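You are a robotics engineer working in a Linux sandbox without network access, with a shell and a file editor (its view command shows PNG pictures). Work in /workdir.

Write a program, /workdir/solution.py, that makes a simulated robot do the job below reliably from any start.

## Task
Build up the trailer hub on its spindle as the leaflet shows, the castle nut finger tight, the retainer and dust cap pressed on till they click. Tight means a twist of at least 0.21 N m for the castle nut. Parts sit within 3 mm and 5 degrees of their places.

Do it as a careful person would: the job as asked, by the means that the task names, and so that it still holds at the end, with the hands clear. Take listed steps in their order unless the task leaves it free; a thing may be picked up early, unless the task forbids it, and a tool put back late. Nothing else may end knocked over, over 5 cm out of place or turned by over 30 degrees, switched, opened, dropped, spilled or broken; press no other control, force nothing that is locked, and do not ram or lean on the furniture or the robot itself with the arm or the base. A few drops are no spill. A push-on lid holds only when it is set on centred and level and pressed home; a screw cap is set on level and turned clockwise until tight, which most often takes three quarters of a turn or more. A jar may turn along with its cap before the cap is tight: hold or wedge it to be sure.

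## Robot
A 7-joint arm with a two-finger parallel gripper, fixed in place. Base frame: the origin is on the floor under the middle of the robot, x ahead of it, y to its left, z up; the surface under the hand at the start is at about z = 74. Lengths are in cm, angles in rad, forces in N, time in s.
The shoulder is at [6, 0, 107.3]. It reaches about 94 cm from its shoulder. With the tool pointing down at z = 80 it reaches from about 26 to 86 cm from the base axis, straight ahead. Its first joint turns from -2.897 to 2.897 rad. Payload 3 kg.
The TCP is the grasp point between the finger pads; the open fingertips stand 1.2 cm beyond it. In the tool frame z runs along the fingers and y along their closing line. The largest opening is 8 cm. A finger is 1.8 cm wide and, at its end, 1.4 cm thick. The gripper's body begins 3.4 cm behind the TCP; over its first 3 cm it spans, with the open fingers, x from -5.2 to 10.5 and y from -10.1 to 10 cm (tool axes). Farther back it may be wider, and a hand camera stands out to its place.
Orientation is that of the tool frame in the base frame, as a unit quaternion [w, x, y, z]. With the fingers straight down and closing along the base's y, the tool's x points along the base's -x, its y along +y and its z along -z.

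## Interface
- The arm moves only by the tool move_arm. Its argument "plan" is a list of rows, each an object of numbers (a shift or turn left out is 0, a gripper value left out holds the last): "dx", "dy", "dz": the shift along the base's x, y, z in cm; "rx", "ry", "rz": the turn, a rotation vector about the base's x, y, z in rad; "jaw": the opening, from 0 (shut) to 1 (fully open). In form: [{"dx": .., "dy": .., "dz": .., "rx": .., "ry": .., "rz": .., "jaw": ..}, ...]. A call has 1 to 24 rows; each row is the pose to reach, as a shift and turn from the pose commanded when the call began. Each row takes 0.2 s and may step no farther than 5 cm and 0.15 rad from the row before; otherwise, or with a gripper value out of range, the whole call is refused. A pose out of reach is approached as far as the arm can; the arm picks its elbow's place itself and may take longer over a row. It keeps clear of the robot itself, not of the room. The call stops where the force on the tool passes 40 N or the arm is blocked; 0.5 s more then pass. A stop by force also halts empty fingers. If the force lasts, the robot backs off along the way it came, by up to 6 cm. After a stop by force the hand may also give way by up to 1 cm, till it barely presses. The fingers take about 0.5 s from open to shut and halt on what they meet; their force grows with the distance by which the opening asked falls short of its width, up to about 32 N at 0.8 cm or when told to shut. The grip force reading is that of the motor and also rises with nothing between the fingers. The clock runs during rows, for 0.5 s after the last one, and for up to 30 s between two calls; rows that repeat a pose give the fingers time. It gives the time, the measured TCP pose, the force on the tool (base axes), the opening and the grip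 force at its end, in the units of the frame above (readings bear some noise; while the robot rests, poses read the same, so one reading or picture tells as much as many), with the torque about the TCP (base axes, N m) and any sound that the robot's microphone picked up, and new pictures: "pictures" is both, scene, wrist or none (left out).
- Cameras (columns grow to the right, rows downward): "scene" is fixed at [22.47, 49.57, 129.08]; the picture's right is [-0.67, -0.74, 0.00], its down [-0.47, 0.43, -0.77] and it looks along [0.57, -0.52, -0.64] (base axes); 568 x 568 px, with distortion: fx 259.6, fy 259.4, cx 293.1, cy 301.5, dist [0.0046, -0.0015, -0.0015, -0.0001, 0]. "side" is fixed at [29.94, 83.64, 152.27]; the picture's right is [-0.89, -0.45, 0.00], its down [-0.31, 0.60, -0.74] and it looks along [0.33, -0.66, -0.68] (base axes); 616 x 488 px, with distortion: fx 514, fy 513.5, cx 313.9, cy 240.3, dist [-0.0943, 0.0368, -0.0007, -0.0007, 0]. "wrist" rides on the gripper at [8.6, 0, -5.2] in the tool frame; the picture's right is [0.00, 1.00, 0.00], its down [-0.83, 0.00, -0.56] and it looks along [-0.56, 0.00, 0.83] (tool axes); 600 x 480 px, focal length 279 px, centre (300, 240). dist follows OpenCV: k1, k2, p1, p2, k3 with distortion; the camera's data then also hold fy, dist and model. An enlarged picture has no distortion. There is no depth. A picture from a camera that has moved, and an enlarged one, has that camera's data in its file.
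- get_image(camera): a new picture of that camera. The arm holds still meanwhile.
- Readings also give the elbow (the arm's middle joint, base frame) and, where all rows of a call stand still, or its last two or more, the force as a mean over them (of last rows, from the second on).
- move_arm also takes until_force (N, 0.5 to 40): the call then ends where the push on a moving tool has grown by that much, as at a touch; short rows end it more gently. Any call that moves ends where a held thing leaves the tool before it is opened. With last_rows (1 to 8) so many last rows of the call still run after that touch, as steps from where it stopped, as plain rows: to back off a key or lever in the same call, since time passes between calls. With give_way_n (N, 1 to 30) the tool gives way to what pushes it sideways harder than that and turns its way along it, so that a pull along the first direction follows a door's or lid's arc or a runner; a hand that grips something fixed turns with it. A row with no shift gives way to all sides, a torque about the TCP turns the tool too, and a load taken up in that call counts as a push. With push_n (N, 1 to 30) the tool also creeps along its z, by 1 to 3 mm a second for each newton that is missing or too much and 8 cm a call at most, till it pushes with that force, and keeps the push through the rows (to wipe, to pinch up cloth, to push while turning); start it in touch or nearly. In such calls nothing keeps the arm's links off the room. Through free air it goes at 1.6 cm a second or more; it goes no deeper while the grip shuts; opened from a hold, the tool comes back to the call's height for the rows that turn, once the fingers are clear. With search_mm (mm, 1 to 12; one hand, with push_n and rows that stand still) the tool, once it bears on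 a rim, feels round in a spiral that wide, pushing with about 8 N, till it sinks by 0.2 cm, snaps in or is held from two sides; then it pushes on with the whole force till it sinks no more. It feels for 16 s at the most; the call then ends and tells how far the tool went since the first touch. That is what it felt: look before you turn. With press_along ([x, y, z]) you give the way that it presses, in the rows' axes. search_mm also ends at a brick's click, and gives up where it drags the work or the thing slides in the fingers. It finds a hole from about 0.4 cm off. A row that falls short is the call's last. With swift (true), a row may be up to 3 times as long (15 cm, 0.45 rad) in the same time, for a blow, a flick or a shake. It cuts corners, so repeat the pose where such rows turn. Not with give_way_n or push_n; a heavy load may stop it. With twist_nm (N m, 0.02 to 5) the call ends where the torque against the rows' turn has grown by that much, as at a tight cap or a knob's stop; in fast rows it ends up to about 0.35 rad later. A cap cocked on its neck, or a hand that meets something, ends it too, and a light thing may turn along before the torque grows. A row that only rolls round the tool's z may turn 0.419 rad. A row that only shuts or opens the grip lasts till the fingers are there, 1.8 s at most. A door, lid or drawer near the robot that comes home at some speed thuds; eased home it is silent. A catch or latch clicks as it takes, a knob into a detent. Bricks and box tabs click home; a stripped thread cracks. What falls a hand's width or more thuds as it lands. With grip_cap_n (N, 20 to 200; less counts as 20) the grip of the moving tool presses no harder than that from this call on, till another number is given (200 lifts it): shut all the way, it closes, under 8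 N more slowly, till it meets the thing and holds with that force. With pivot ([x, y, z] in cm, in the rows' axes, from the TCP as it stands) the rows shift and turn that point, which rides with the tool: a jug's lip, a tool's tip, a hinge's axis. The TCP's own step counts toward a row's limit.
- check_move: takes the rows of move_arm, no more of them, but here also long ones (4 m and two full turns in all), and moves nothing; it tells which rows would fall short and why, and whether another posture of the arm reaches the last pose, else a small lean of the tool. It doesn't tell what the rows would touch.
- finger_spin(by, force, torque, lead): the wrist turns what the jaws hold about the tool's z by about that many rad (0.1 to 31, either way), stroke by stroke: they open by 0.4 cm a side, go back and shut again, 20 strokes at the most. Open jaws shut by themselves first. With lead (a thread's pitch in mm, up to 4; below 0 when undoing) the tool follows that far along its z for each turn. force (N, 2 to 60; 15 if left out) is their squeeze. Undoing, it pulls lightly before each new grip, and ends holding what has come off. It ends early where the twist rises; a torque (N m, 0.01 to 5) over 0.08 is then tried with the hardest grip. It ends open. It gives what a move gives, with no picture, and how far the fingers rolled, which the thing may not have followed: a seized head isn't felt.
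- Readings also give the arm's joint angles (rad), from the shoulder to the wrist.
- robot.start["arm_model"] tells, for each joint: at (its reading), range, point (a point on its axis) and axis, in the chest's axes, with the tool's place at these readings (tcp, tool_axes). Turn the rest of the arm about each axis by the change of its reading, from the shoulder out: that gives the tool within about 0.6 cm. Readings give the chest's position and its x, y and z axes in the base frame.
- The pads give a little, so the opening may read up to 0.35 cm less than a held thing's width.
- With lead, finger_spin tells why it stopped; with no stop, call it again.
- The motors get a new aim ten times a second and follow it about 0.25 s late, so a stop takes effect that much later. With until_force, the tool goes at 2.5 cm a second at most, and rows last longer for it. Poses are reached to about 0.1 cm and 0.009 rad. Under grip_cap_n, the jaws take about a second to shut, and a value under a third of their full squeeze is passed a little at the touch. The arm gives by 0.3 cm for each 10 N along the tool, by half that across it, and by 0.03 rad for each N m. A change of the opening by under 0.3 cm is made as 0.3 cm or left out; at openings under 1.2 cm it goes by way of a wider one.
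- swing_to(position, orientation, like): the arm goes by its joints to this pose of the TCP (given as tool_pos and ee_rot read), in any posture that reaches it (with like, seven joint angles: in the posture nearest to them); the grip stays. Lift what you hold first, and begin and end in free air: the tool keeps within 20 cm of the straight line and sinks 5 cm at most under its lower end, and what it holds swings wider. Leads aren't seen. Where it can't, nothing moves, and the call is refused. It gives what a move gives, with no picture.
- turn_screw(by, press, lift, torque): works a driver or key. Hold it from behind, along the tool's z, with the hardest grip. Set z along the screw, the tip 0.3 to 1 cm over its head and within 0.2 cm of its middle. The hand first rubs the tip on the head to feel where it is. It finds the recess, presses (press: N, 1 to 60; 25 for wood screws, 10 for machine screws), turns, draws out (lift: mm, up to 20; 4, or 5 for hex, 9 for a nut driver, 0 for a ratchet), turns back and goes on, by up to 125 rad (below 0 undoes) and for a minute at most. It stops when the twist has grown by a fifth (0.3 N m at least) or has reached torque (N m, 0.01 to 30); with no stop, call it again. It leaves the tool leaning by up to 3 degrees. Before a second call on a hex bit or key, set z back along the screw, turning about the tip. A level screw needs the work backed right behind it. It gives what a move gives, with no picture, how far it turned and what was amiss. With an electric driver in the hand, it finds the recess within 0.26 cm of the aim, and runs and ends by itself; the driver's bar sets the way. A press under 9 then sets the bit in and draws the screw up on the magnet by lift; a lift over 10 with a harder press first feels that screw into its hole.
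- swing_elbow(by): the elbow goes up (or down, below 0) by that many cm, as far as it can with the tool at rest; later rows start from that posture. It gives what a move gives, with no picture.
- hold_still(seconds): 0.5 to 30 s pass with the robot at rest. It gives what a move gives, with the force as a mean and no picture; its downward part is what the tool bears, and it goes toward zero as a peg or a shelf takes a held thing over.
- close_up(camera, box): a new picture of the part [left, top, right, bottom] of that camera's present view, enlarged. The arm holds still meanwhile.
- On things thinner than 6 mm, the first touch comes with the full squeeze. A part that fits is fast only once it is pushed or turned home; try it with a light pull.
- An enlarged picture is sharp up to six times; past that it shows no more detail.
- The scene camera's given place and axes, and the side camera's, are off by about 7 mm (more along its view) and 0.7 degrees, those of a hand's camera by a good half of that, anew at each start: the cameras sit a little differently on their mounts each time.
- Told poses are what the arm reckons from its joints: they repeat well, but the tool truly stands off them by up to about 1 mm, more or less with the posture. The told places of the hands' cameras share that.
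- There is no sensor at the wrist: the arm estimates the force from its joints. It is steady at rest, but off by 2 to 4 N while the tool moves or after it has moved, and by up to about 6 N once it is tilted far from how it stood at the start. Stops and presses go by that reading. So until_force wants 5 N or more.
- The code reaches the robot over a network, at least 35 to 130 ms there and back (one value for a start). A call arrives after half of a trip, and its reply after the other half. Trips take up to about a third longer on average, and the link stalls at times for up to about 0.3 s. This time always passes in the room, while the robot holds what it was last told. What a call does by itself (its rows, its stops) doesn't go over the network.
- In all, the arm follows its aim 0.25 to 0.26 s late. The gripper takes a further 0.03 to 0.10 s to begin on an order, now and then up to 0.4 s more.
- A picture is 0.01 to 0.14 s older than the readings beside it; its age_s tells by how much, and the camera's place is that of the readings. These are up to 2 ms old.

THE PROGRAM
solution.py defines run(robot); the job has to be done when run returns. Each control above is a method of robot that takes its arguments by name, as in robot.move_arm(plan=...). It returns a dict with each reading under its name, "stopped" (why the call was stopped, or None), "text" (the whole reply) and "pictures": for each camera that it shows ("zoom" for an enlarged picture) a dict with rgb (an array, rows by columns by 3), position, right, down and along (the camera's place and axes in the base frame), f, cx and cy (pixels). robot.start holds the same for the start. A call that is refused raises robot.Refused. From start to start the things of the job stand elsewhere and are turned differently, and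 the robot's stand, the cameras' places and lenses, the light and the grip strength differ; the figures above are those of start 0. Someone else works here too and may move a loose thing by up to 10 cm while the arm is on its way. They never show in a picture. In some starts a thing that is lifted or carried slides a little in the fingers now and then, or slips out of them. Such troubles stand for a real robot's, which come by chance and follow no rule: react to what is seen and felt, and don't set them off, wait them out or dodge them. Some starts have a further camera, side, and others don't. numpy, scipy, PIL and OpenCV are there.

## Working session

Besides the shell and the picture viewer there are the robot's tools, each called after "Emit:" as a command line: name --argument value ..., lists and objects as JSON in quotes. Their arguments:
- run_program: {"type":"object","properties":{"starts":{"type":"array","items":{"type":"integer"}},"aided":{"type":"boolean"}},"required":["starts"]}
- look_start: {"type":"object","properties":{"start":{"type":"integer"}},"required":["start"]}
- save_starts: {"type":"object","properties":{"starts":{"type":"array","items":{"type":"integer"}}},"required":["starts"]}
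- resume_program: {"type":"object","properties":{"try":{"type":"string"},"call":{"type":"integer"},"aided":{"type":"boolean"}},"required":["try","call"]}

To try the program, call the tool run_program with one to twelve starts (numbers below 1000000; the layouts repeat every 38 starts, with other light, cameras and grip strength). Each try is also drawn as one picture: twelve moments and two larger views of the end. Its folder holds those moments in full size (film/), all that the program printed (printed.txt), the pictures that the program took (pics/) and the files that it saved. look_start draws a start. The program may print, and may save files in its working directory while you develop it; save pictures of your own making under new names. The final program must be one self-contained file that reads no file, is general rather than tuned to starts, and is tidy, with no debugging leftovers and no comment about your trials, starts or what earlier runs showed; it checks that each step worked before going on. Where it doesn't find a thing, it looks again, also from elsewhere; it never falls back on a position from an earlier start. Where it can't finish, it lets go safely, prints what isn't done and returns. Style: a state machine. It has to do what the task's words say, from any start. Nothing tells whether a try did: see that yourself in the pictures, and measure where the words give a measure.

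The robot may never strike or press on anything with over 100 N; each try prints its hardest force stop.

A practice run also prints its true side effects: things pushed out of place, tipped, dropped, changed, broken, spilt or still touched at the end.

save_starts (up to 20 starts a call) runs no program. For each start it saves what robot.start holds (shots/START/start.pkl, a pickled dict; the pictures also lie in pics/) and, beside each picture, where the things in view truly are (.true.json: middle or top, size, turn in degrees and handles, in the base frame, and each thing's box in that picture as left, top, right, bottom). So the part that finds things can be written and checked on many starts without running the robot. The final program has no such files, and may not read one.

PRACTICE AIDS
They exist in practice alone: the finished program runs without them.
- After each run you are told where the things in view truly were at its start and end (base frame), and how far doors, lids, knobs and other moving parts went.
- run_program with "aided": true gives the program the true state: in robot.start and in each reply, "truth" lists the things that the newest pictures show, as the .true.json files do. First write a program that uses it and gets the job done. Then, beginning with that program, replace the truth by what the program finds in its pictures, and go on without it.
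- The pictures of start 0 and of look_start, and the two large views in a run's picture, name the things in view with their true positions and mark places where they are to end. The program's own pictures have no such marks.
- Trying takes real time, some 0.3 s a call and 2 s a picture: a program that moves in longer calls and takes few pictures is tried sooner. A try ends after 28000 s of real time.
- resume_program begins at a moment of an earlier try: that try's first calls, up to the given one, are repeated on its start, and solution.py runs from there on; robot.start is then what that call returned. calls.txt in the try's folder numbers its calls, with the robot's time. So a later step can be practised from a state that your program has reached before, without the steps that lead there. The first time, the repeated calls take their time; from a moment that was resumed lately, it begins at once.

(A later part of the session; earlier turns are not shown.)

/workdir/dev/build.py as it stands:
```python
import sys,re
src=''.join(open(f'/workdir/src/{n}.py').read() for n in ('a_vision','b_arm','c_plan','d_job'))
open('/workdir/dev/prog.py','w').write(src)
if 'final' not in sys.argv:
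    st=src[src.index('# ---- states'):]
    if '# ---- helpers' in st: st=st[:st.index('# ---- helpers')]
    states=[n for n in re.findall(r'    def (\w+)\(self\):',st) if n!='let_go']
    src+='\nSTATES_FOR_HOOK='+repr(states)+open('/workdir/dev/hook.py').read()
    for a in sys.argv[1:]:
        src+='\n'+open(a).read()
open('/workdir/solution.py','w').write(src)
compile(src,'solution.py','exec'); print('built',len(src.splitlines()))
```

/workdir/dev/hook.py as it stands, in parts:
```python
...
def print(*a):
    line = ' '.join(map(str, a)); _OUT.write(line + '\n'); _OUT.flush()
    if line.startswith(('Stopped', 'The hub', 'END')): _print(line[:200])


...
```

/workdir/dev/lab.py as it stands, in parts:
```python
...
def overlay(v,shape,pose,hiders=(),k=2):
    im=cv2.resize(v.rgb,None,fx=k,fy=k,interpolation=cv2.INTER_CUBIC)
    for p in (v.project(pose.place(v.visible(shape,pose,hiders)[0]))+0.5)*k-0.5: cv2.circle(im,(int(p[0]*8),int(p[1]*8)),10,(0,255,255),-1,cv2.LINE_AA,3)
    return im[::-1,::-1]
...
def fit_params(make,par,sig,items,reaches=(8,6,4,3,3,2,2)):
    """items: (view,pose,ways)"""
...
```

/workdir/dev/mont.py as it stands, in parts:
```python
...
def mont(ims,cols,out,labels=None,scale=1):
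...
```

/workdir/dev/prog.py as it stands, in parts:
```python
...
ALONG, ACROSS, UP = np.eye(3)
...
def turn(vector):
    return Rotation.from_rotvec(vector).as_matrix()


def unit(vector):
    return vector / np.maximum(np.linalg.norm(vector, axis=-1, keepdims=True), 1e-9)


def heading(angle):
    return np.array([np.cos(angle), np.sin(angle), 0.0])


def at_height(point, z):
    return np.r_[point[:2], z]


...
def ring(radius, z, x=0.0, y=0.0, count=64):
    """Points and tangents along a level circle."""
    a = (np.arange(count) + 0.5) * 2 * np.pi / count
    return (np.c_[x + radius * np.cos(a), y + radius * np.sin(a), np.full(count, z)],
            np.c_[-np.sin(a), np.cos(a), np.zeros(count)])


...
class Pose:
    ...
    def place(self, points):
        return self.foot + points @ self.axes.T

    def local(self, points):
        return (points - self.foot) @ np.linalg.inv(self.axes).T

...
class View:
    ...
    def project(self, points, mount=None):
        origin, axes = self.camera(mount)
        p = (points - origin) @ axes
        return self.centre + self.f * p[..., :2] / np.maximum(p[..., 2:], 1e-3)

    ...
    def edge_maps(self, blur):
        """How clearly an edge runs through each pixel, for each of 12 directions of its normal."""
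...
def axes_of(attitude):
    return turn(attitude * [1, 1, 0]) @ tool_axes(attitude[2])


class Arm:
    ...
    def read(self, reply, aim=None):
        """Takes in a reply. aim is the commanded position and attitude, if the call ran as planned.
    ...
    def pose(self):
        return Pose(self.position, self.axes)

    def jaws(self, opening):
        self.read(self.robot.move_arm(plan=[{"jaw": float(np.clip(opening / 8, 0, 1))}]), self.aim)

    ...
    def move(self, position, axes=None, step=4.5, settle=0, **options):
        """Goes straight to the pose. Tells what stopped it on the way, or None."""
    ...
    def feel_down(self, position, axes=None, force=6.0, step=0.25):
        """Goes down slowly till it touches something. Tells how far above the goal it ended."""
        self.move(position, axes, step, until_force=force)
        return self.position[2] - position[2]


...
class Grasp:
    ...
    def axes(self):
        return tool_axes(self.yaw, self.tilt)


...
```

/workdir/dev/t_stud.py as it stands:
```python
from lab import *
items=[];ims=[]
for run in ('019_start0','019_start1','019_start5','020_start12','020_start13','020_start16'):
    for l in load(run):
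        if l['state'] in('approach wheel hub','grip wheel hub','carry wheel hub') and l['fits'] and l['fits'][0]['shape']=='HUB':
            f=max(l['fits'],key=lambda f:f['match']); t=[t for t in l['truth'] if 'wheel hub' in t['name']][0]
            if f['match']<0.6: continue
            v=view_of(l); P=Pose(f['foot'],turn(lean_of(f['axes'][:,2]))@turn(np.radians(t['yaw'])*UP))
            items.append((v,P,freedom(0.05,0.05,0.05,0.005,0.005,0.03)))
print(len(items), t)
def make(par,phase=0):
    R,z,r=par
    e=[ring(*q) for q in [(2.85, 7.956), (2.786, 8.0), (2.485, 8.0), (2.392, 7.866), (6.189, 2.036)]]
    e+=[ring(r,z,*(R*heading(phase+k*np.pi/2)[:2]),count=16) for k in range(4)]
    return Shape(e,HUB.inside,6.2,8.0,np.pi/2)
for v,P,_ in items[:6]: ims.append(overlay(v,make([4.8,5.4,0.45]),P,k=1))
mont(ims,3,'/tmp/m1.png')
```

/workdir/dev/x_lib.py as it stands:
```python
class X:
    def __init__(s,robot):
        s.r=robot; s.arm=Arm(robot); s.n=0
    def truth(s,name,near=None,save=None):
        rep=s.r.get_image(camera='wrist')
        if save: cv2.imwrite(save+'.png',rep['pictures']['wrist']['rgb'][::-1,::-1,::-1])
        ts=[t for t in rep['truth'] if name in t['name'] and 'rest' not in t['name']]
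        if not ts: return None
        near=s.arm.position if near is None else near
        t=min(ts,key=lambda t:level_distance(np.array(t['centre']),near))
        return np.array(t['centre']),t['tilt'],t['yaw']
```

View /tmp/m1.png

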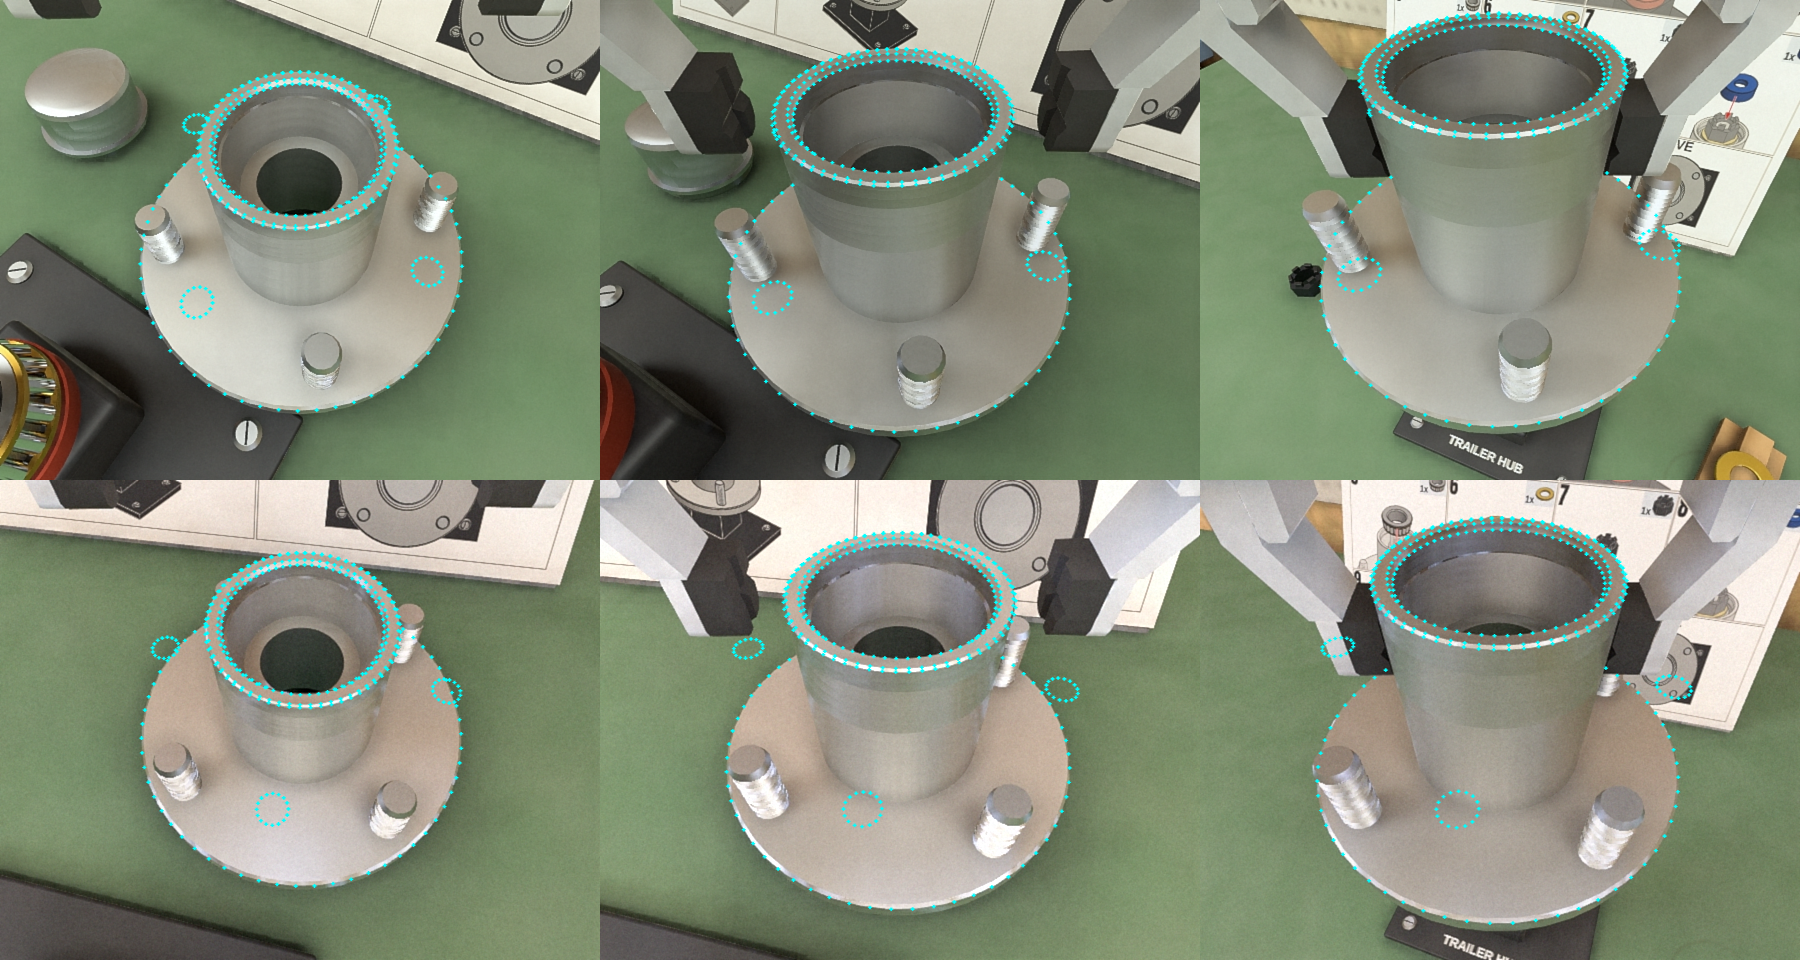

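```bash
cd /workdir && cat >> dev/t_stud.py <<'E'
best=[]
maps=[v.edge_maps(2.0).max(0) for v,P,_ in items]
for R in np.arange(4.4,5.6,0.1):
  for z in np.arange(3.6,5.6,0.1):
    pts=np.vstack([ring(0.5,z,*(R*heading(np.pi/4+k*np.pi/2)[:2]),count=16)[0] for k in range(4)]); s=0
    for (v,P,_),m in zip(items,maps):
        px=np.clip(v.project(P.place(pts))+.5,0,v.size-1).astype(int); s+=m[px[:,1],px[:,0]].mean()
    best.append((s/len(items),R,z))
best.sort(reverse=True); print(np.array(best[:4]))
par,poses,m,_=fit_params(lambda p:make(p,np.pi/4),[*best[0][1:],0.5],[.3,.3,.1],items,reaches=(5,4,3,2,2)); print(par,m)
mont([overlay(v,make(par,np.pi/4),P,k=1) for (v,_,_),P in list(zip(items,poses))[:6]],3,'/tmp/m1.png',scale=0.8)
E
python dev/t_stud.py
```

```text
24 {'name': 'wheel hub', 'centre': [68.1, 20.0, 94.2], 'size': [12.4, 12.4, 8.0], 'yaw': -127.0, 'tilt': 0, 'foot_top_z': [90.1, 98.2]}
[[0.503 5.1   4.8  ]
 [0.502 5.2   3.6  ]
 [0.499 5.3   3.6  ]
 [0.49  5.2   3.7  ]]
[5.074 4.753 0.492] [np.float64(0.89), np.float64(0.94), np.float64(0.92), np.float64(0.89), np.float64(0.94), np.float64(0.91), np.float64(0.91), np.float64(0.93), np.float64(0.93), np.float64(0.93), np.float64(0.9), np.float64(0.95), np.float64(0.88), np.float64(0.89), np.float64(0.96), np.float64(0.93), np.float64(0.89), np.float64(0.92), np.float64(0.92), np.float64(0.93), np.float64(0.88), np.float64(0.9), np.float64(0.96), np.float64(0.92)]
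```

View /tmp/m1.png

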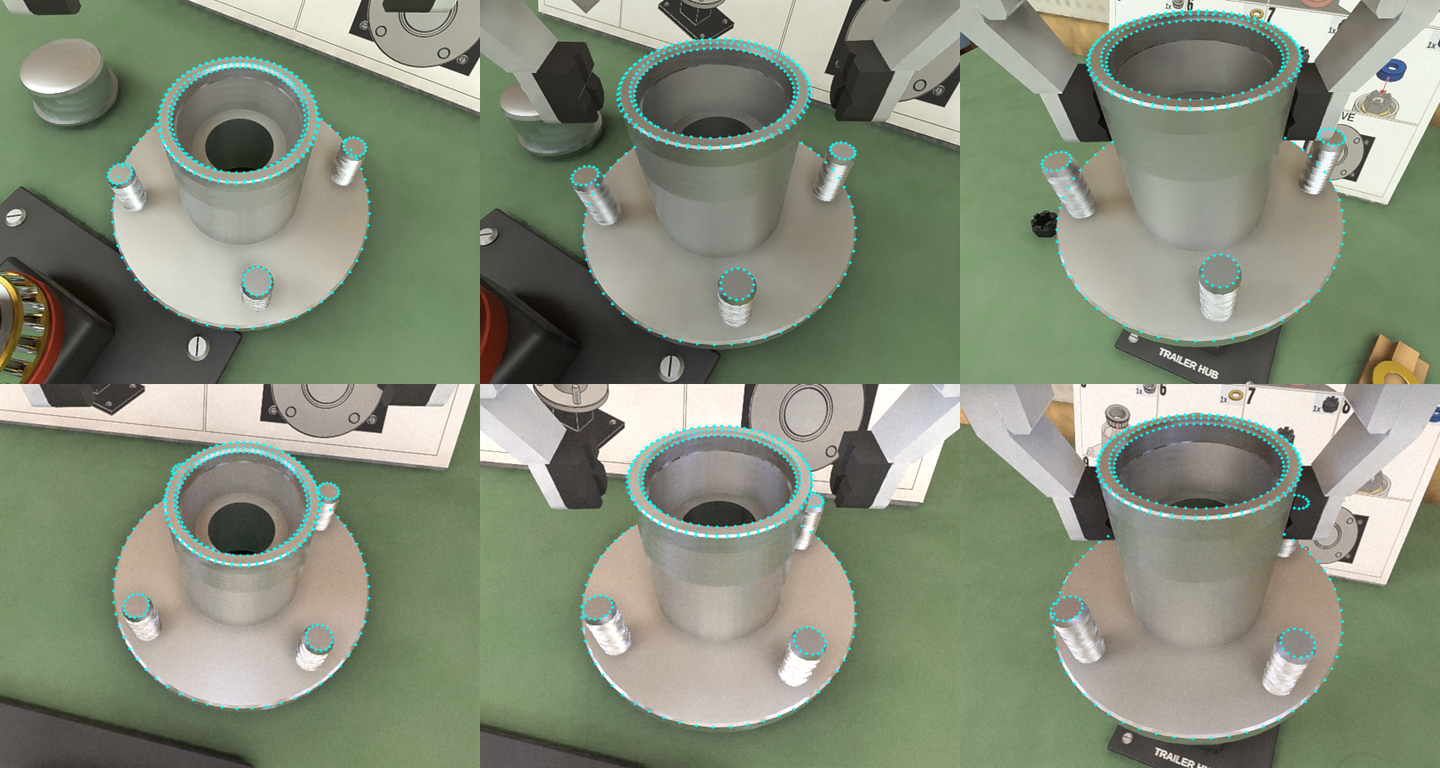

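```bash
cd /workdir && cat > dev/o_t.py <<'E'
def run(robot):
    x=X(robot); a=x.arm
    _print(robot.start['text'][:600])
    _print(x.truth('wheel hub',save='a0'),a.position,a.opening)
    a.jaws(8); _print(x.truth('wheel hub',save='a1'),a.position,a.opening)
    a.move(a.position+2*UP); _print(x.truth('wheel hub',save='a2'),a.position,a.opening)
E
python dev/build.py dev/x_lib.py dev/o_t.py
```

```text
built 1170
```

Emit:
resume_program --try "027_start38" --call 87 --aided true

```text
start 38: the program ran to its end; ended at 134 s after 5 calls; force stops 0; side effects: hub body is still touched; picture: runs/028_start38/film.png
truly, at the start (base frame, cm): grease seal middle [65.9, 40.1, 74.4], turned -76.0 degrees; taper bearing middle [54.8, 38.3, 74.7], turned -135.0 degrees; wheel hub middle [78.3, 21.4, 78.0], turned 174.0 degrees; taper bearing middle [53.0, 20.4, 74.8], turned 64.0 degrees; spindle washer middle [68.8, 8.3, 75.7], turned 73.0 degrees; castle nut middle [72.1, 47.2, 74.9], turned 79.0 degrees; nut retainer middle [51.6, 10.5, 74.5], turned 12.0 degrees; dust cap middle [79.3, 34.3, 75.6], turned 13.0 degrees
truly, at the end (base frame, cm): grease seal middle [68.0, 25.0, 78.2], turned -119.0 degrees; taper bearing middle [68.0, 25.0, 79.5], turned -157.0 degrees; wheel hub middle [68.0, 24.9, 83.9], turned 165.0 degrees; taper bearing middle [53.0, 20.4, 74.8], turned 64.0 degrees; spindle washer middle [68.8, 8.3, 75.7], turned 73.0 degrees; castle nut middle [72.1, 47.2, 74.9], turned 79.0 degrees; nut retainer middle [51.6, 10.5, 74.5], turned 12.0 degrees; dust cap middle [79.3, 34.3, 75.6], turned 13.0 degrees; washer rest middle [68.8, 8.3, 74.8], turned -17.0 degrees; leaflet middle [100.6, 30.0, 87.3], turned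 -90.0 degrees
time: 132.0
tool_pos: [68.04, 25.0, 85.1]
ee_rot: [0.0, -0.193, 0.981, -0.01]
force: [-0.4, 0.5, -5.2]
wrist_torque: [-0.28, -0.02, -0.02]
opening: 5.63
gripper_force: 42.1
joint angles: [0.302, 0.644, 0.094, 1.73, -0.108, 0.777, 0.068]
elbow: [30.2, 8.31, 127.6]
joints allow a turn about the tool's z of: [2.618, -4.189]
chest position: [0.01, -0.02, 107.29]
chest axes: [[1.0, 0.0, -0.0001], [0.0, 1.0, 0.0], [0.0001, 0.0, 1.0]]
stopped in row 20: the force on the tool changed by as much as was asked; the commanded pose now lies on the row's line, as far along as the tool got
(array([68. , 25. , 82.4]), 0, 165.0) [68.04 25.   85.1 ] 5.63
(array([68. , 24.9, 82.4]), 1, 165.0) [67.7  25.87 85.04] 7.81
(array([68. , 24.9, 83.9]), 1, 165.0) [67.65 25.87 86.57] 7.81
```

```bash
cd /workdir/runs/028_start38 && python -c "
import cv2,numpy as np
cv2.imwrite('/tmp/m1.png',np.hstack([cv2.resize(cv2.imread(f'a{n}.png')[:330,90:510],None,fx=2,fy=2,interpolation=cv2.INTER_CUBIC) for n in (0,1)]))"
```

```text
(no output)
```

View /tmp/m1.png

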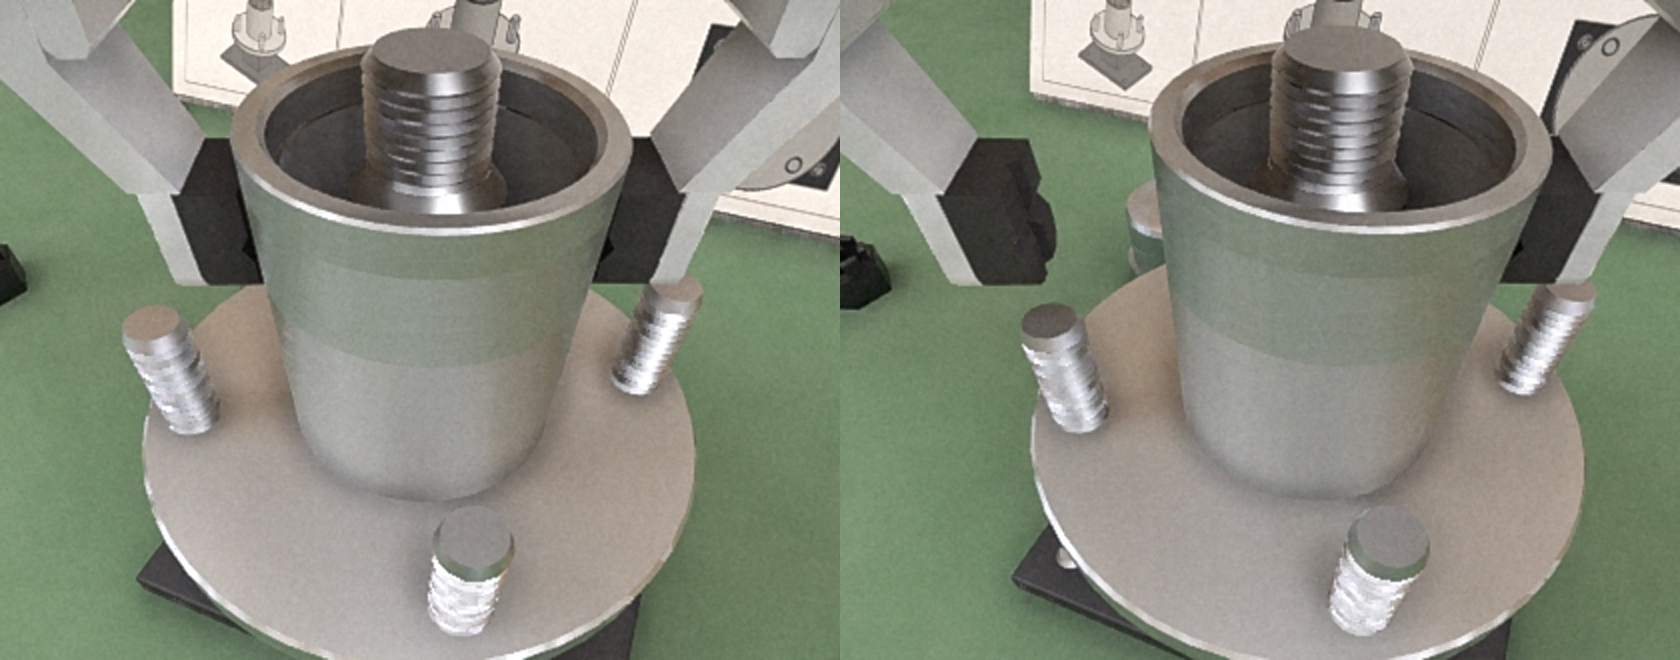

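```bash
cd /workdir && cat > dev/o_t.py <<'E'
def run(robot):
    x=X(robot); a=x.arm
    def st(tag):
        r=robot.hold_still(seconds=0.5); _print(tag,x.truth('wheel hub'),r['tool_pos'],r['opening'],r['gripper_force'],r['force'],r['wrist_torque'])
    p0=a.position.copy(); ax=a.axes.copy()
    for o in (6.0,6.4,7.0,8.0):
        a.jaws(o); st(f'open {o}')
    a.jaws(0); st('shut')
    a.move(p0); a.jaws(6.4); st('6.4')
    a.move(p0+0.5*UP); st('up .5')
    a.move(p0+2*UP); st('up 2')
E
python dev/build.py dev/x_lib.py dev/o_t.py
```

```text
built 1175
```

Emit:
resume_program --try "027_start38" --call 87 --aided true

```text
start 38: the program ran to its end; ended at 151 s after 25 calls; force stops 0; side effects: hub body is still touched; picture: runs/029_start38/film.png
truly, at the start (base frame, cm): grease seal middle [65.9, 40.1, 74.4], turned -76.0 degrees; taper bearing middle [54.8, 38.3, 74.7], turned -135.0 degrees; wheel hub middle [78.3, 21.4, 78.0], turned 174.0 degrees; taper bearing middle [53.0, 20.4, 74.8], turned 64.0 degrees; spindle washer middle [68.8, 8.3, 75.7], turned 73.0 degrees; castle nut middle [72.1, 47.2, 74.9], turned 79.0 degrees; nut retainer middle [51.6, 10.5, 74.5], turned 12.0 degrees; dust cap middle [79.3, 34.3, 75.6], turned 13.0 degrees
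truly, at the end (base frame, cm): grease seal middle [68.0, 25.0, 78.2], turned -119.0 degrees; taper bearing middle [68.0, 25.0, 79.5], turned -157.0 degrees; wheel hub middle [68.0, 24.9, 84.4], turned 165.0 degrees; taper bearing middle [53.0, 20.4, 74.8], turned 64.0 degrees; spindle washer middle [68.8, 8.3, 75.7], turned 73.0 degrees; castle nut middle [72.1, 47.2, 74.9], turned 79.0 degrees; nut retainer middle [51.6, 10.5, 74.5], turned 12.0 degrees; dust cap middle [79.3, 34.3, 75.6], turned 13.0 degrees; washer rest middle [68.8, 8.3, 74.8], turned -17.0 degrees; leaflet middle [100.6, 30.0, 87.3], turned -90.0 degrees
open 6.0 (array([68. , 24.9, 82.4]), 1, 165.0) [67.99, 25.03, 85.07] 6.01 0.1 [-2.0, 3.1, -0.8] [-0.16, -0.1, 0.05]
open 6.4 (array([68. , 24.9, 82.4]), 1, 165.0) [67.96, 25.2, 85.05] 6.35 0.1 [-1.3, 3.5, -0.7] [0.1, -0.01, -0.11]
open 7.0 (array([68. , 24.9, 82.4]), 1, 165.0) [67.84, 25.45, 85.07] 6.91 0.0 [-3.0, 5.3, -1.2] [0.03, -0.06, -0.14]
open 8.0 (array([68. , 24.9, 82.4]), 1, 165.0) [67.67, 25.87, 85.05] 7.87 0.0 [-2.8, 8.2, -0.6] [-0.08, -0.05, -0.04]
shut (array([68. , 25.1, 82.4]), 0, 165.0) [67.99, 25.11, 85.08] 5.63 42.1 [2.3, -5.4, -1.1] [-0.48, -0.12, -0.08]
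6.4 (array([68. , 24.9, 82.4]), 1, 165.0) [67.95, 25.16, 85.07] 6.35 0.0 [-2.7, 5.7, -1.4] [0.16, 0.13, -0.08]
up .5 (array([68. , 24.9, 82.4]), 1, 165.0) [67.94, 25.17, 85.15] 6.35 0.1 [1.1, 8.3, -9.1] [0.16, 0.12, -0.04]
up 2 (array([68. , 24.9, 84.4]), 1, 165.0) [67.93, 25.16, 87.06] 6.32 0.1 [-1.3, 9.6, -9.5] [0.13, 0.0, -0.25]
```

```bash
cd /workdir && cat > dev/o_t.py <<'E'
def run(robot):
    x=X(robot); a=x.arm
    def st(tag):
        r=robot.hold_still(seconds=0.5); _print(tag,x.truth('wheel hub'),a.pose.local(p0).round(2),r['opening'],r['force'],r['stopped'])
    p0=a.position.copy(); ax=axes_of(a.aim[3:])
    a.jaws(8); st('open'); side=unit(p0-a.position)
    for d in (0,0.3,0.6,0.9):
        _print(a.move(p0+d*side,ax,step=0.3)); st(f'side {d}')
    a.move(p0,ax); a.move(p0-0.5*UP,ax,step=0.2); st('down')
    a.move(p0,ax); a.move(p0,turn(0.25*ax[:,1])@ax); st('tilt'); a.move(p0,turn(-0.25*ax[:,1])@ax); st('tilt')
    a.move(p0,ax); a.move(p0+2*UP); st('up 2')
E
python dev/build.py dev/x_lib.py dev/o_t.py
```

```text
built 1175
```

Emit:
resume_program --try "027_start38" --call 87 --aided true

```text
start 38: the program ran to its end; ended at 156 s after 30 calls; force stops 3, the hardest at 73 N; side effects: hub body is still touched; picture: runs/030_start38/film.png
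truly, at the start (base frame, cm): grease seal middle [65.9, 40.1, 74.4], turned -76.0 degrees; taper bearing middle [54.8, 38.3, 74.7], turned -135.0 degrees; wheel hub middle [78.3, 21.4, 78.0], turned 174.0 degrees; taper bearing middle [53.0, 20.4, 74.8], turned 64.0 degrees; spindle washer middle [68.8, 8.3, 75.7], turned 73.0 degrees; castle nut middle [72.1, 47.2, 74.9], turned 79.0 degrees; nut retainer middle [51.6, 10.5, 74.5], turned 12.0 degrees; dust cap middle [79.3, 34.3, 75.6], turned 13.0 degrees
truly, at the end (base frame, cm): grease seal middle [68.0, 25.0, 78.2], turned -116.0 degrees; taper bearing middle [68.0, 25.0, 79.5], turned -157.0 degrees; wheel hub middle [68.0, 24.9, 83.9], turned 165.0 degrees; taper bearing middle [53.0, 20.4, 74.8], turned 64.0 degrees; spindle washer middle [68.8, 8.3, 75.7], turned 73.0 degrees; castle nut middle [72.1, 47.2, 74.9], turned 79.0 degrees; nut retainer middle [51.6, 10.5, 74.5], turned 12.0 degrees; dust cap middle [79.3, 34.3, 75.6], turned 13.0 degrees; washer rest middle [68.8, 8.3, 74.8], turned -17.0 degrees; leaflet middle [100.6, 30.0, 87.3], turned -90.0 degrees
open (array([68. , 24.9, 82.4]), 1, 165.0) [-0.01 -0.93 -0.03] 7.83 [-6.9, 12.6, -3.3] None
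None
side 0 (array([68.1, 24.9, 82.4]), 1, 165.0) [ 0.02 -0.86 -0.04] 7.67 [-12.2, 25.3, -4.9] None
stopped in row 4: the force on the tool passed its limit at 44 N (the readings are from after the stop); the commanded pose is now the measured one
side 0.3 (array([68.1, 24.9, 82.4]), 1, 165.0) [ 0.02 -0.75 -0.02] 7.45 [-2.4, 2.7, -1.8] None
None
side 0.6 (array([68.1, 24.9, 82.4]), 1, 166.0) [ 0.01 -0.62 -0.05] 7.22 [-10.2, 21.8, -3.0] None
stopped in row 6: the force on the tool passed its limit at 41 N (the readings are from after the stop); the commanded pose is now the measured one
side 0.9 (array([68.1, 24.9, 82.4]), 1, 166.0) [ 0.   -0.52 -0.02] 7.0 [-1.6, 3.2, -1.7] None
down (array([68.1, 24.9, 82.4]), 1, 165.0) [ 0.01 -0.42 -0.06] 6.82 [-10.7, 15.7, 5.3] None
tilt (array([68. , 24.9, 82.6]), 2, 164.0) [ 0.07 -0.37  0.24] 6.62 [4.0, 3.8, -6.9] None
tilt (array([68. , 25. , 82.5]), 3, 165.0) [-0.18 -0.42  0.13] 6.61 [-7.1, 0.3, -13.2] None
up 2 (array([68. , 24.9, 83.9]), 3, 165.0) [-0.07 -0.28  1.38] 6.52 [-6.4, 9.0, -11.8] None
```

```bash
cd /workdir && cat > dev/o_t.py <<'E'
def run(robot):
    x=X(robot); a=x.arm
    p0=a.position.copy(); ax=axes_of(a.aim[3:])
    def stuck():
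        h=x.truth('wheel hub')[0]; a.jaws(7.5); g=x.truth('wheel hub')[0]
        return np.linalg.norm(g-h).round(2), a.pose.local(p0).round(2)
    for k in range(3):
        r=a.read(robot.move_arm(plan=[{'jaw':0}]),a.aim); _print('shut',r['opening'],r['gripper_force'],stuck())
    for k in range(2):
        r=a.read(robot.move_arm(plan=[{'jaw':0}]),a.aim); a.move(p0+2*UP,step=1); a.feel_down(p0-0.5*UP); _print('lifted',a.opening,stuck()); a.move(p0)
    for cap in (20,25,30):
        r=a.read(robot.move_arm(plan=[{'jaw':0}],grip_cap_n=cap),a.aim); _print('cap',cap,r['opening'],r['gripper_force'],stuck())
    for o in (5.6,5.4,5.2):
        r=a.read(robot.move_arm(plan=[{'jaw':o/8}],grip_cap_n=200),a.aim); _print('to',o,r['opening'],r['gripper_force'],stuck())
    a.jaws(5); a.move(p0+10*UP)
    a.jaws(8) if False else 0
    a.feel_down(p0-0.5*UP); a.jaws(8); a.move(p0+12*UP); a.jaws(3)
    cv2.imwrite('z.png',robot.close_up(camera='wrist',box=[200,330,400,480])['pictures']['zoom']['rgb'][::-1,::-1,::-1])
E
python dev/build.py dev/x_lib.py dev/o_t.py
```

```text
built 1182
```

Emit:
resume_program --try "027_start38" --call 79 --aided true

```text
start 38: the program ran to its end; ended at 174 s after 59 calls; force stops 0; side effects: hub body is still touched; picture: runs/031_start38/film.png
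truly, at the start (base frame, cm): grease seal middle [65.9, 40.1, 74.4], turned -76.0 degrees; taper bearing middle [54.8, 38.3, 74.7], turned -135.0 degrees; wheel hub middle [78.3, 21.4, 78.0], turned 174.0 degrees; taper bearing middle [53.0, 20.4, 74.8], turned 64.0 degrees; spindle washer middle [68.8, 8.3, 75.7], turned 73.0 degrees; castle nut middle [72.1, 47.2, 74.9], turned 79.0 degrees; nut retainer middle [51.6, 10.5, 74.5], turned 12.0 degrees; dust cap middle [79.3, 34.3, 75.6], turned 13.0 degrees
truly, at the end (base frame, cm): grease seal middle [68.0, 25.0, 78.2], turned -120.0 degrees; taper bearing middle [68.0, 25.0, 79.5], turned -157.0 degrees; wheel hub middle [78.2, 21.4, 90.0], turned 174.0 degrees; taper bearing middle [53.0, 20.4, 74.8], turned 64.0 degrees; spindle washer middle [68.8, 8.3, 75.7], turned 73.0 degrees; castle nut middle [72.1, 47.2, 74.9], turned 79.0 degrees; nut retainer middle [51.6, 10.5, 74.5], turned 12.0 degrees; dust cap middle [79.3, 34.3, 75.6], turned 13.0 degrees; washer rest middle [68.8, 8.3, 74.8], turned -17.0 degrees; leaflet middle [100.6, 30.0, 87.3], turned -90.0 degrees
shut 5.63 42.1 (np.float64(0.94), array([ 0.02,  0.02, -0.02]))
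shut 5.63 42.1 (np.float64(0.89), array([-0.  , -0.01, -0.03]))
shut 5.63 41.8 (np.float64(0.72), array([-0.01, -0.06, -0.02]))
lifted 5.63 (np.float64(1.0), array([ 0.09, -0.03, -0.05]))
lifted 5.63 (np.float64(0.89), array([-0.01,  0.04, -0.04]))
cap 20 5.63 17.2 (np.float64(0.94), array([-0.04, -0.03, -0.01]))
cap 25 5.63 25.8 (np.float64(0.94), array([-0.03, -0.02, -0.04]))
cap 30 5.63 25.3 (np.float64(0.94), array([-0.03,  0.03, -0.04]))
to 5.6 5.65 0.9 (np.float64(0.79), array([-0.06, -0.09, -0.03]))
to 5.4 5.63 17.8 (np.float64(0.86), array([-0.06, -0.03, -0.05]))
to 5.2 5.63 21.2 (np.float64(0.95), array([-0.06, -0.01, -0.04]))
```

```bash
cd /workdir && cat > dev/o_t.py <<'E'
def run(robot):
    x=X(robot); a=x.arm
    p0=a.position.copy(); ax=axes_of(a.aim[3:])
    def stuck():
        h=x.truth('wheel hub')[0]; a.jaws(7.7); g=x.truth('wheel hub')[0]
        return float(np.linalg.norm(g-h).round(1))
    r=a.read(robot.move_arm(plan=[{'jaw':0}],grip_cap_n=20),a.aim); s=stuck(); _print('cap20',r['opening'],r['gripper_force'],r['time'],s)
    if s>0.4: return
    a.read(robot.move_arm(plan=[{'jaw':0}],grip_cap_n=20),a.aim); r=a.read(robot.move_arm(plan=[{'jaw':0}]*3,grip_cap_n=200),a.aim); s=stuck(); _print('cap20 then full',r['opening'],r['gripper_force'],s)
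    if s>0.4: return
    for mode in ('two','hard'):
        out=[]
        for k in range(14):
            a.move(at_height(x.truth('wheel hub')[0],p0[2]),turn(0.04*k*UP)@ax)
            if mode=='two': a.jaws(5.9)
            a.jaws(0); s=stuck(); out.append(s)
            if s>0.4: _print(mode,out); return
        _print(mode,out)
E
python dev/build.py dev/x_lib.py dev/o_t.py
```

```text
built 1182
```

Emit:
resume_program --try "027_start38" --call 79 --aided true

```text
start 38: the program ran to its end; ended at 118 s after 4 calls; force stops 0; side effects: hub body is still touched; picture: runs/032_start38/film.png
truly, at the start (base frame, cm): grease seal middle [65.9, 40.1, 74.4], turned -76.0 degrees; taper bearing middle [54.8, 38.3, 74.7], turned -135.0 degrees; wheel hub middle [78.3, 21.4, 78.0], turned 174.0 degrees; taper bearing middle [53.0, 20.4, 74.8], turned 64.0 degrees; spindle washer middle [68.8, 8.3, 75.7], turned 73.0 degrees; castle nut middle [72.1, 47.2, 74.9], turned 79.0 degrees; nut retainer middle [51.6, 10.5, 74.5], turned 12.0 degrees; dust cap middle [79.3, 34.3, 75.6], turned 13.0 degrees
truly, at the end (base frame, cm): grease seal middle [68.0, 25.0, 78.2], turned -120.0 degrees; taper bearing middle [68.0, 25.0, 79.5], turned -157.0 degrees; wheel hub middle [77.8, 22.1, 78.1], turned 174.0 degrees; taper bearing middle [53.0, 20.4, 74.8], turned 64.0 degrees; spindle washer middle [68.8, 8.3, 75.7], turned 73.0 degrees; castle nut middle [72.1, 47.2, 74.9], turned 79.0 degrees; nut retainer middle [51.6, 10.5, 74.5], turned 12.0 degrees; dust cap middle [79.3, 34.3, 75.6], turned 13.0 degrees; washer rest middle [68.8, 8.3, 74.8], turned -17.0 degrees; leaflet middle [100.6, 30.0, 87.3], turned -90.0 degrees
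cap20 5.65 16.8 116.7 0.8
```

```bash
cd /workdir && cat > dev/o_t.py <<'E'
def run(robot):
    x=X(robot); a=x.arm
    p0=a.position.copy(); ax=axes_of(a.aim[3:])
    def stuck():
        h=x.truth('wheel hub')[0]; a.jaws(7.7); g=x.truth('wheel hub')[0]
        return float(np.linalg.norm(g-h).round(1))
    out=[]
    for k in range(3,60):
        a.move(p0,turn(np.radians(1.5*k)*UP)@ax)
        a.jaws(0); t=x.truth('wheel hub'); rel=np.degrees(np.arctan2(a.axes[1,1],a.axes[0,1]))-t[2]
        op=a.opening; s=stuck(); out.append((round(rel%90),op,s))
        if s>0.4: break
    _print(' '.join(f'{r}:{o}:{s}' for r,o,s in out))
    cv2.imwrite('z.png',robot.close_up(camera='wrist',box=[120,300,480,480])['pictures']['zoom']['rgb'][::-1,::-1,::-1])
E
python dev/build.py dev/x_lib.py dev/o_t.py
```

```text
built 1178
```

Emit:
resume_program --try "027_start38" --call 79 --aided true

```text
start 38: the program ran to its end; ended at 118 s after 7 calls; force stops 0; side effects: hub body is still touched; picture: runs/033_start38/film.png
truly, at the start (base frame, cm): grease seal middle [65.9, 40.1, 74.4], turned -76.0 degrees; taper bearing middle [54.8, 38.3, 74.7], turned -135.0 degrees; wheel hub middle [78.3, 21.4, 78.0], turned 174.0 degrees; taper bearing middle [53.0, 20.4, 74.8], turned 64.0 degrees; spindle washer middle [68.8, 8.3, 75.7], turned 73.0 degrees; castle nut middle [72.1, 47.2, 74.9], turned 79.0 degrees; nut retainer middle [51.6, 10.5, 74.5], turned 12.0 degrees; dust cap middle [79.3, 34.3, 75.6], turned 13.0 degrees
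truly, at the end (base frame, cm): grease seal middle [68.0, 25.0, 78.2], turned -120.0 degrees; taper bearing middle [68.0, 25.0, 79.5], turned -157.0 degrees; wheel hub middle [78.8, 20.6, 78.0], turned 174.0 degrees; taper bearing middle [53.0, 20.4, 74.8], turned 64.0 degrees; spindle washer middle [68.8, 8.3, 75.7], turned 73.0 degrees; castle nut middle [72.1, 47.2, 74.9], turned 79.0 degrees; nut retainer middle [51.6, 10.5, 74.5], turned 12.0 degrees; dust cap middle [79.3, 34.3, 75.6], turned 13.0 degrees; washer rest middle [68.8, 8.3, 74.8], turned -17.0 degrees; leaflet middle [100.6, 30.0, 87.3], turned -90.0 degrees
42:5.69:0.9
```

```bash
cd /workdir && cat > dev/o_t.py <<'E'
def run(robot):
    x=X(robot); a=x.arm
    p0=a.position.copy(); ax=axes_of(a.aim[3:])
    def stuck():
        h=x.truth('wheel hub')[0]; a.jaws(7.7); g=x.truth('wheel hub')[0]
        return float(np.linalg.norm(g-h).round(1))
    for dz,angs in ((0.7,range(-3,18,3)),(0,range(21,100,3))):
      out=[]
      for k in angs:
        a.move(p0+dz*UP,turn(np.radians(k)*UP)@ax)
        a.jaws(0); t=x.truth('wheel hub'); rel=np.degrees(np.arctan2(a.axes[1,1],a.axes[0,1]))-t[2]
        op=a.opening; s=stuck(); out.append((round(rel%90),op,s))
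        if s>0.4: break
      _print(dz,' '.join(f'{r}:{o}:{s}' for r,o,s in out))
      if s>0.4: break
    cv2.imwrite('z.png',robot.close_up(camera='wrist',box=[120,200,480,480])['pictures']['zoom']['rgb'][::-1,::-1,::-1])
E
python dev/build.py dev/x_lib.py dev/o_t.py
```

```text
built 1180
```

Emit:
resume_program --try "027_start38" --call 79 --aided true

```text
start 38: the program ran to its end; ended at 149 s after 61 calls; force stops 0; side effects: hub body is still touched; picture: runs/034_start38/film.png
truly, at the start (base frame, cm): grease seal middle [65.9, 40.1, 74.4], turned -76.0 degrees; taper bearing middle [54.8, 38.3, 74.7], turned -135.0 degrees; wheel hub middle [78.3, 21.4, 78.0], turned 174.0 degrees; taper bearing middle [53.0, 20.4, 74.8], turned 64.0 degrees; spindle washer middle [68.8, 8.3, 75.7], turned 73.0 degrees; castle nut middle [72.1, 47.2, 74.9], turned 79.0 degrees; nut retainer middle [51.6, 10.5, 74.5], turned 12.0 degrees; dust cap middle [79.3, 34.3, 75.6], turned 13.0 degrees
truly, at the end (base frame, cm): grease seal middle [68.0, 25.0, 78.2], turned -120.0 degrees; taper bearing middle [68.0, 25.0, 79.5], turned -157.0 degrees; wheel hub middle [79.2, 20.9, 78.1], turned 174.0 degrees; taper bearing middle [53.0, 20.4, 74.8], turned 64.0 degrees; spindle washer middle [68.8, 8.3, 75.7], turned 73.0 degrees; castle nut middle [72.1, 47.2, 74.9], turned 79.0 degrees; nut retainer middle [51.6, 10.5, 74.5], turned 12.0 degrees; dust cap middle [79.3, 34.3, 75.6], turned 13.0 degrees; washer rest middle [68.8, 8.3, 74.8], turned -17.0 degrees; leaflet middle [100.6, 30.0, 87.3], turned -90.0 degrees
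0.7 35:5.6:0.0 37:5.63:0.0 41:5.67:0.0 44:5.69:0.0 46:5.69:0.0 49:5.67:0.0 52:5.63:0.0
0 59:5.63:0.0 61:5.67:0.0 64:5.69:1.0
```

```bash
cd /workdir && cat > dev/o_t.py <<'E'
SWEEP=(0.5,0.4,0.3,0.2,0.15,0.1,0.05,-0.75,-0.6,-0.5,-0.4,-0.3,-0.2,-0.15,-0.1,-0.05)
def run(robot):
    x=X(robot); a=x.arm
    p0=a.position.copy(); ax=axes_of(a.aim[3:]); _print(p0)
    def stuck():
        h=x.truth('wheel hub')[0]; a.jaws(7.7); g=x.truth('wheel hub')[0]
        return float(np.linalg.norm(g-h).round(1))
    for dz in (0.5,-0.7,0.35,-0.5,-0.35,0.25,-0.25,0.15,-0.15,0.08,-0.08):
      out=[]
      for k in (23,27,31):
        a.move(p0+dz*UP,turn(np.radians(k)*UP)@ax,settle=1)
        a.jaws(0); t=x.truth('wheel hub'); rel=np.degrees(np.arctan2(a.axes[1,1],a.axes[0,1]))-t[2]
        op=a.opening; s=stuck(); out.append((round(rel%90),op,s))
        if s>0.4: break
      _print(dz,a.position[2],' '.join(f'{r}:{o}:{s}' for r,o,s in out))
      if s>0.4: break
    cv2.imwrite('z.png',robot.close_up(camera='wrist',box=[120,200,480,480])['pictures']['zoom']['rgb'][::-1,::-1,::-1])
E
python dev/build.py dev/x_lib.py dev/o_t.py
```

```text
built 1181
```

Emit:
resume_program --try "027_start38" --call 79 --aided true

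```text
start 38: the program ran to its end; ended at 172 s after 91 calls; force stops 1, the hardest at 46 N; side effects: none; picture: runs/035_start38/film.png
truly, at the start (base frame, cm): grease seal middle [65.9, 40.1, 74.4], turned -76.0 degrees; taper bearing middle [54.8, 38.3, 74.7], turned -135.0 degrees; wheel hub middle [78.3, 21.4, 78.0], turned 174.0 degrees; taper bearing middle [53.0, 20.4, 74.8], turned 64.0 degrees; spindle washer middle [68.8, 8.3, 75.7], turned 73.0 degrees; castle nut middle [72.1, 47.2, 74.9], turned 79.0 degrees; nut retainer middle [51.6, 10.5, 74.5], turned 12.0 degrees; dust cap middle [79.3, 34.3, 75.6], turned 13.0 degrees
truly, at the end (base frame, cm): grease seal middle [68.0, 25.0, 78.2], turned -120.0 degrees; taper bearing middle [68.0, 25.0, 79.5], turned -157.0 degrees; wheel hub middle [77.4, 21.3, 78.0], turned 176.0 degrees; taper bearing middle [53.0, 20.4, 74.8], turned 64.0 degrees; spindle washer middle [68.8, 8.3, 75.7], turned 73.0 degrees; castle nut middle [72.1, 47.2, 74.9], turned 79.0 degrees; nut retainer middle [51.6, 10.5, 74.5], turned 12.0 degrees; dust cap middle [79.3, 34.3, 75.6], turned 13.0 degrees; washer rest middle [68.8, 8.3, 74.8], turned -17.0 degrees; leaflet middle [100.6, 30.0, 87.3], turned -90.0 degrees
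[78.29 21.39 80.82]
0.5 81.3 61:5.65:0.0 64:5.69:0.0 69:5.71:0.1
-0.7 80.17 61:5.65:0.0 64:5.69:0.0 66:5.69:0.0
0.35 81.25 63:5.69:0.1 65:5.71:0.0 67:5.71:0.1
-0.5 80.3 60:5.65:0.0 62:5.69:0.0 66:5.63:0.0
-0.35 80.46 60:5.65:0.0 62:5.67:0.1 64:5.65:0.7
```

```bash
cd /workdir/runs && python -c "
import cv2,numpy as np
a=[cv2.imread(f'{n}/z.png') for n in ('033_start38','034_start38','035_start38')]
cv2.imwrite('/tmp/m1.png',np.hstack([((i/255.)**0.6*255).astype('uint8') for i in a]))"
```

```text
(no output)
```

View /tmp/m1.png

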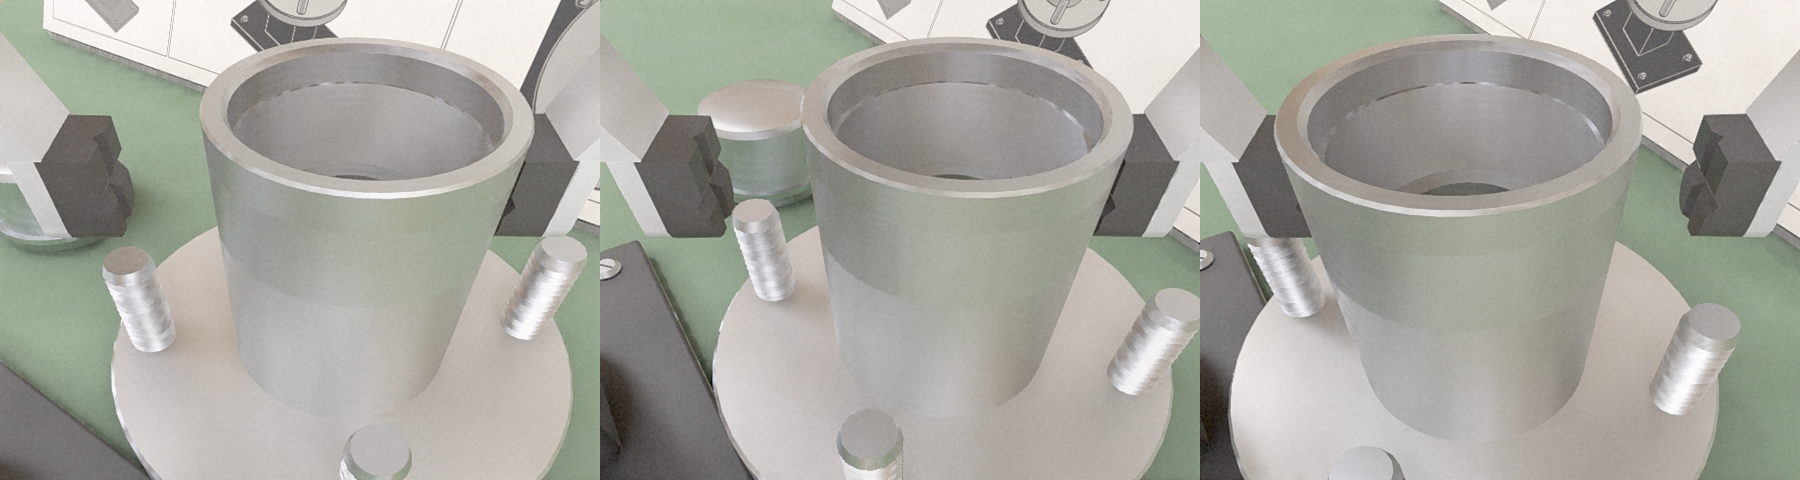

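```bash
cd /workdir && cat > dev/o_t.py <<'E'
def run(robot):
    x=X(robot); a=x.arm
    def st(tag):
        r=robot.hold_still(seconds=0.5); _print(tag,x.truth('wheel hub'),a.pose.local(p0).round(2),r['opening'],r['force'])
    p0=a.position.copy(); ax=axes_of(a.aim[3:])
    a.jaws(6.6); st('open'); p1=a.position.copy()
    for d in (0.5,-0.5):
        a.move(p1+d*ax[:,0],ax,step=0.25,until_force=15); st(f'x {d}')
    a.move(p1,ax); a.move(p1-0.6*UP,ax,step=0.2,until_force=20); st('down')
    a.jaws(8); st('open')
    a.move(a.position+2*UP); st('up 2')
E
python dev/build.py dev/x_lib.py dev/o_t.py
```

```text
built 1175
```

Emit:
resume_program --try "027_start38" --call 87 --aided true

```text
start 38: the program ran to its end; ended at 146 s after 19 calls; force stops 0; side effects: hub body is still touched; picture: runs/036_start38/film.png
truly, at the start (base frame, cm): grease seal middle [65.9, 40.1, 74.4], turned -76.0 degrees; taper bearing middle [54.8, 38.3, 74.7], turned -135.0 degrees; wheel hub middle [78.3, 21.4, 78.0], turned 174.0 degrees; taper bearing middle [53.0, 20.4, 74.8], turned 64.0 degrees; spindle washer middle [68.8, 8.3, 75.7], turned 73.0 degrees; castle nut middle [72.1, 47.2, 74.9], turned 79.0 degrees; nut retainer middle [51.6, 10.5, 74.5], turned 12.0 degrees; dust cap middle [79.3, 34.3, 75.6], turned 13.0 degrees
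truly, at the end (base frame, cm): grease seal middle [68.0, 25.0, 78.2], turned -119.0 degrees; taper bearing middle [68.0, 25.0, 79.5], turned -157.0 degrees; wheel hub middle [68.1, 24.9, 83.1], turned 165.0 degrees; taper bearing middle [53.0, 20.4, 74.8], turned 64.0 degrees; spindle washer middle [68.8, 8.3, 75.7], turned 73.0 degrees; castle nut middle [72.1, 47.2, 74.9], turned 79.0 degrees; nut retainer middle [51.6, 10.5, 74.5], turned 12.0 degrees; dust cap middle [79.3, 34.3, 75.6], turned 13.0 degrees; washer rest middle [68.8, 8.3, 74.8], turned -17.0 degrees; leaflet middle [100.6, 30.0, 87.3], turned -90.0 degrees
open (array([68. , 24.9, 82.4]), 1, 165.0) [-0.   -0.3  -0.03] 6.57 [-3.7, 4.6, -3.2]
x 0.5 (array([67.9, 24.9, 82.4]), 1, 165.0) [-0.14 -0.42 -0.01] 6.59 [8.9, 7.8, -6.0]
x -0.5 (array([68.1, 25. , 82.4]), 1, 165.0) [ 0.14 -0.38 -0.04] 6.59 [-8.7, -0.2, -1.3]
down (array([68.1, 25. , 82.4]), 1, 165.0) [ 0.05 -0.32 -0.07] 6.59 [-9.0, 1.0, 7.8]
open (array([68.1, 24.9, 82.4]), 1, 165.0) [ 0.08 -0.97 -0.04] 7.87 [-7.2, 9.5, 0.8]
up 2 (array([68.1, 24.9, 83.1]), 0, 165.0) [-0.   -0.9   0.76] 7.81 [-6.7, 14.1, -12.5]
```

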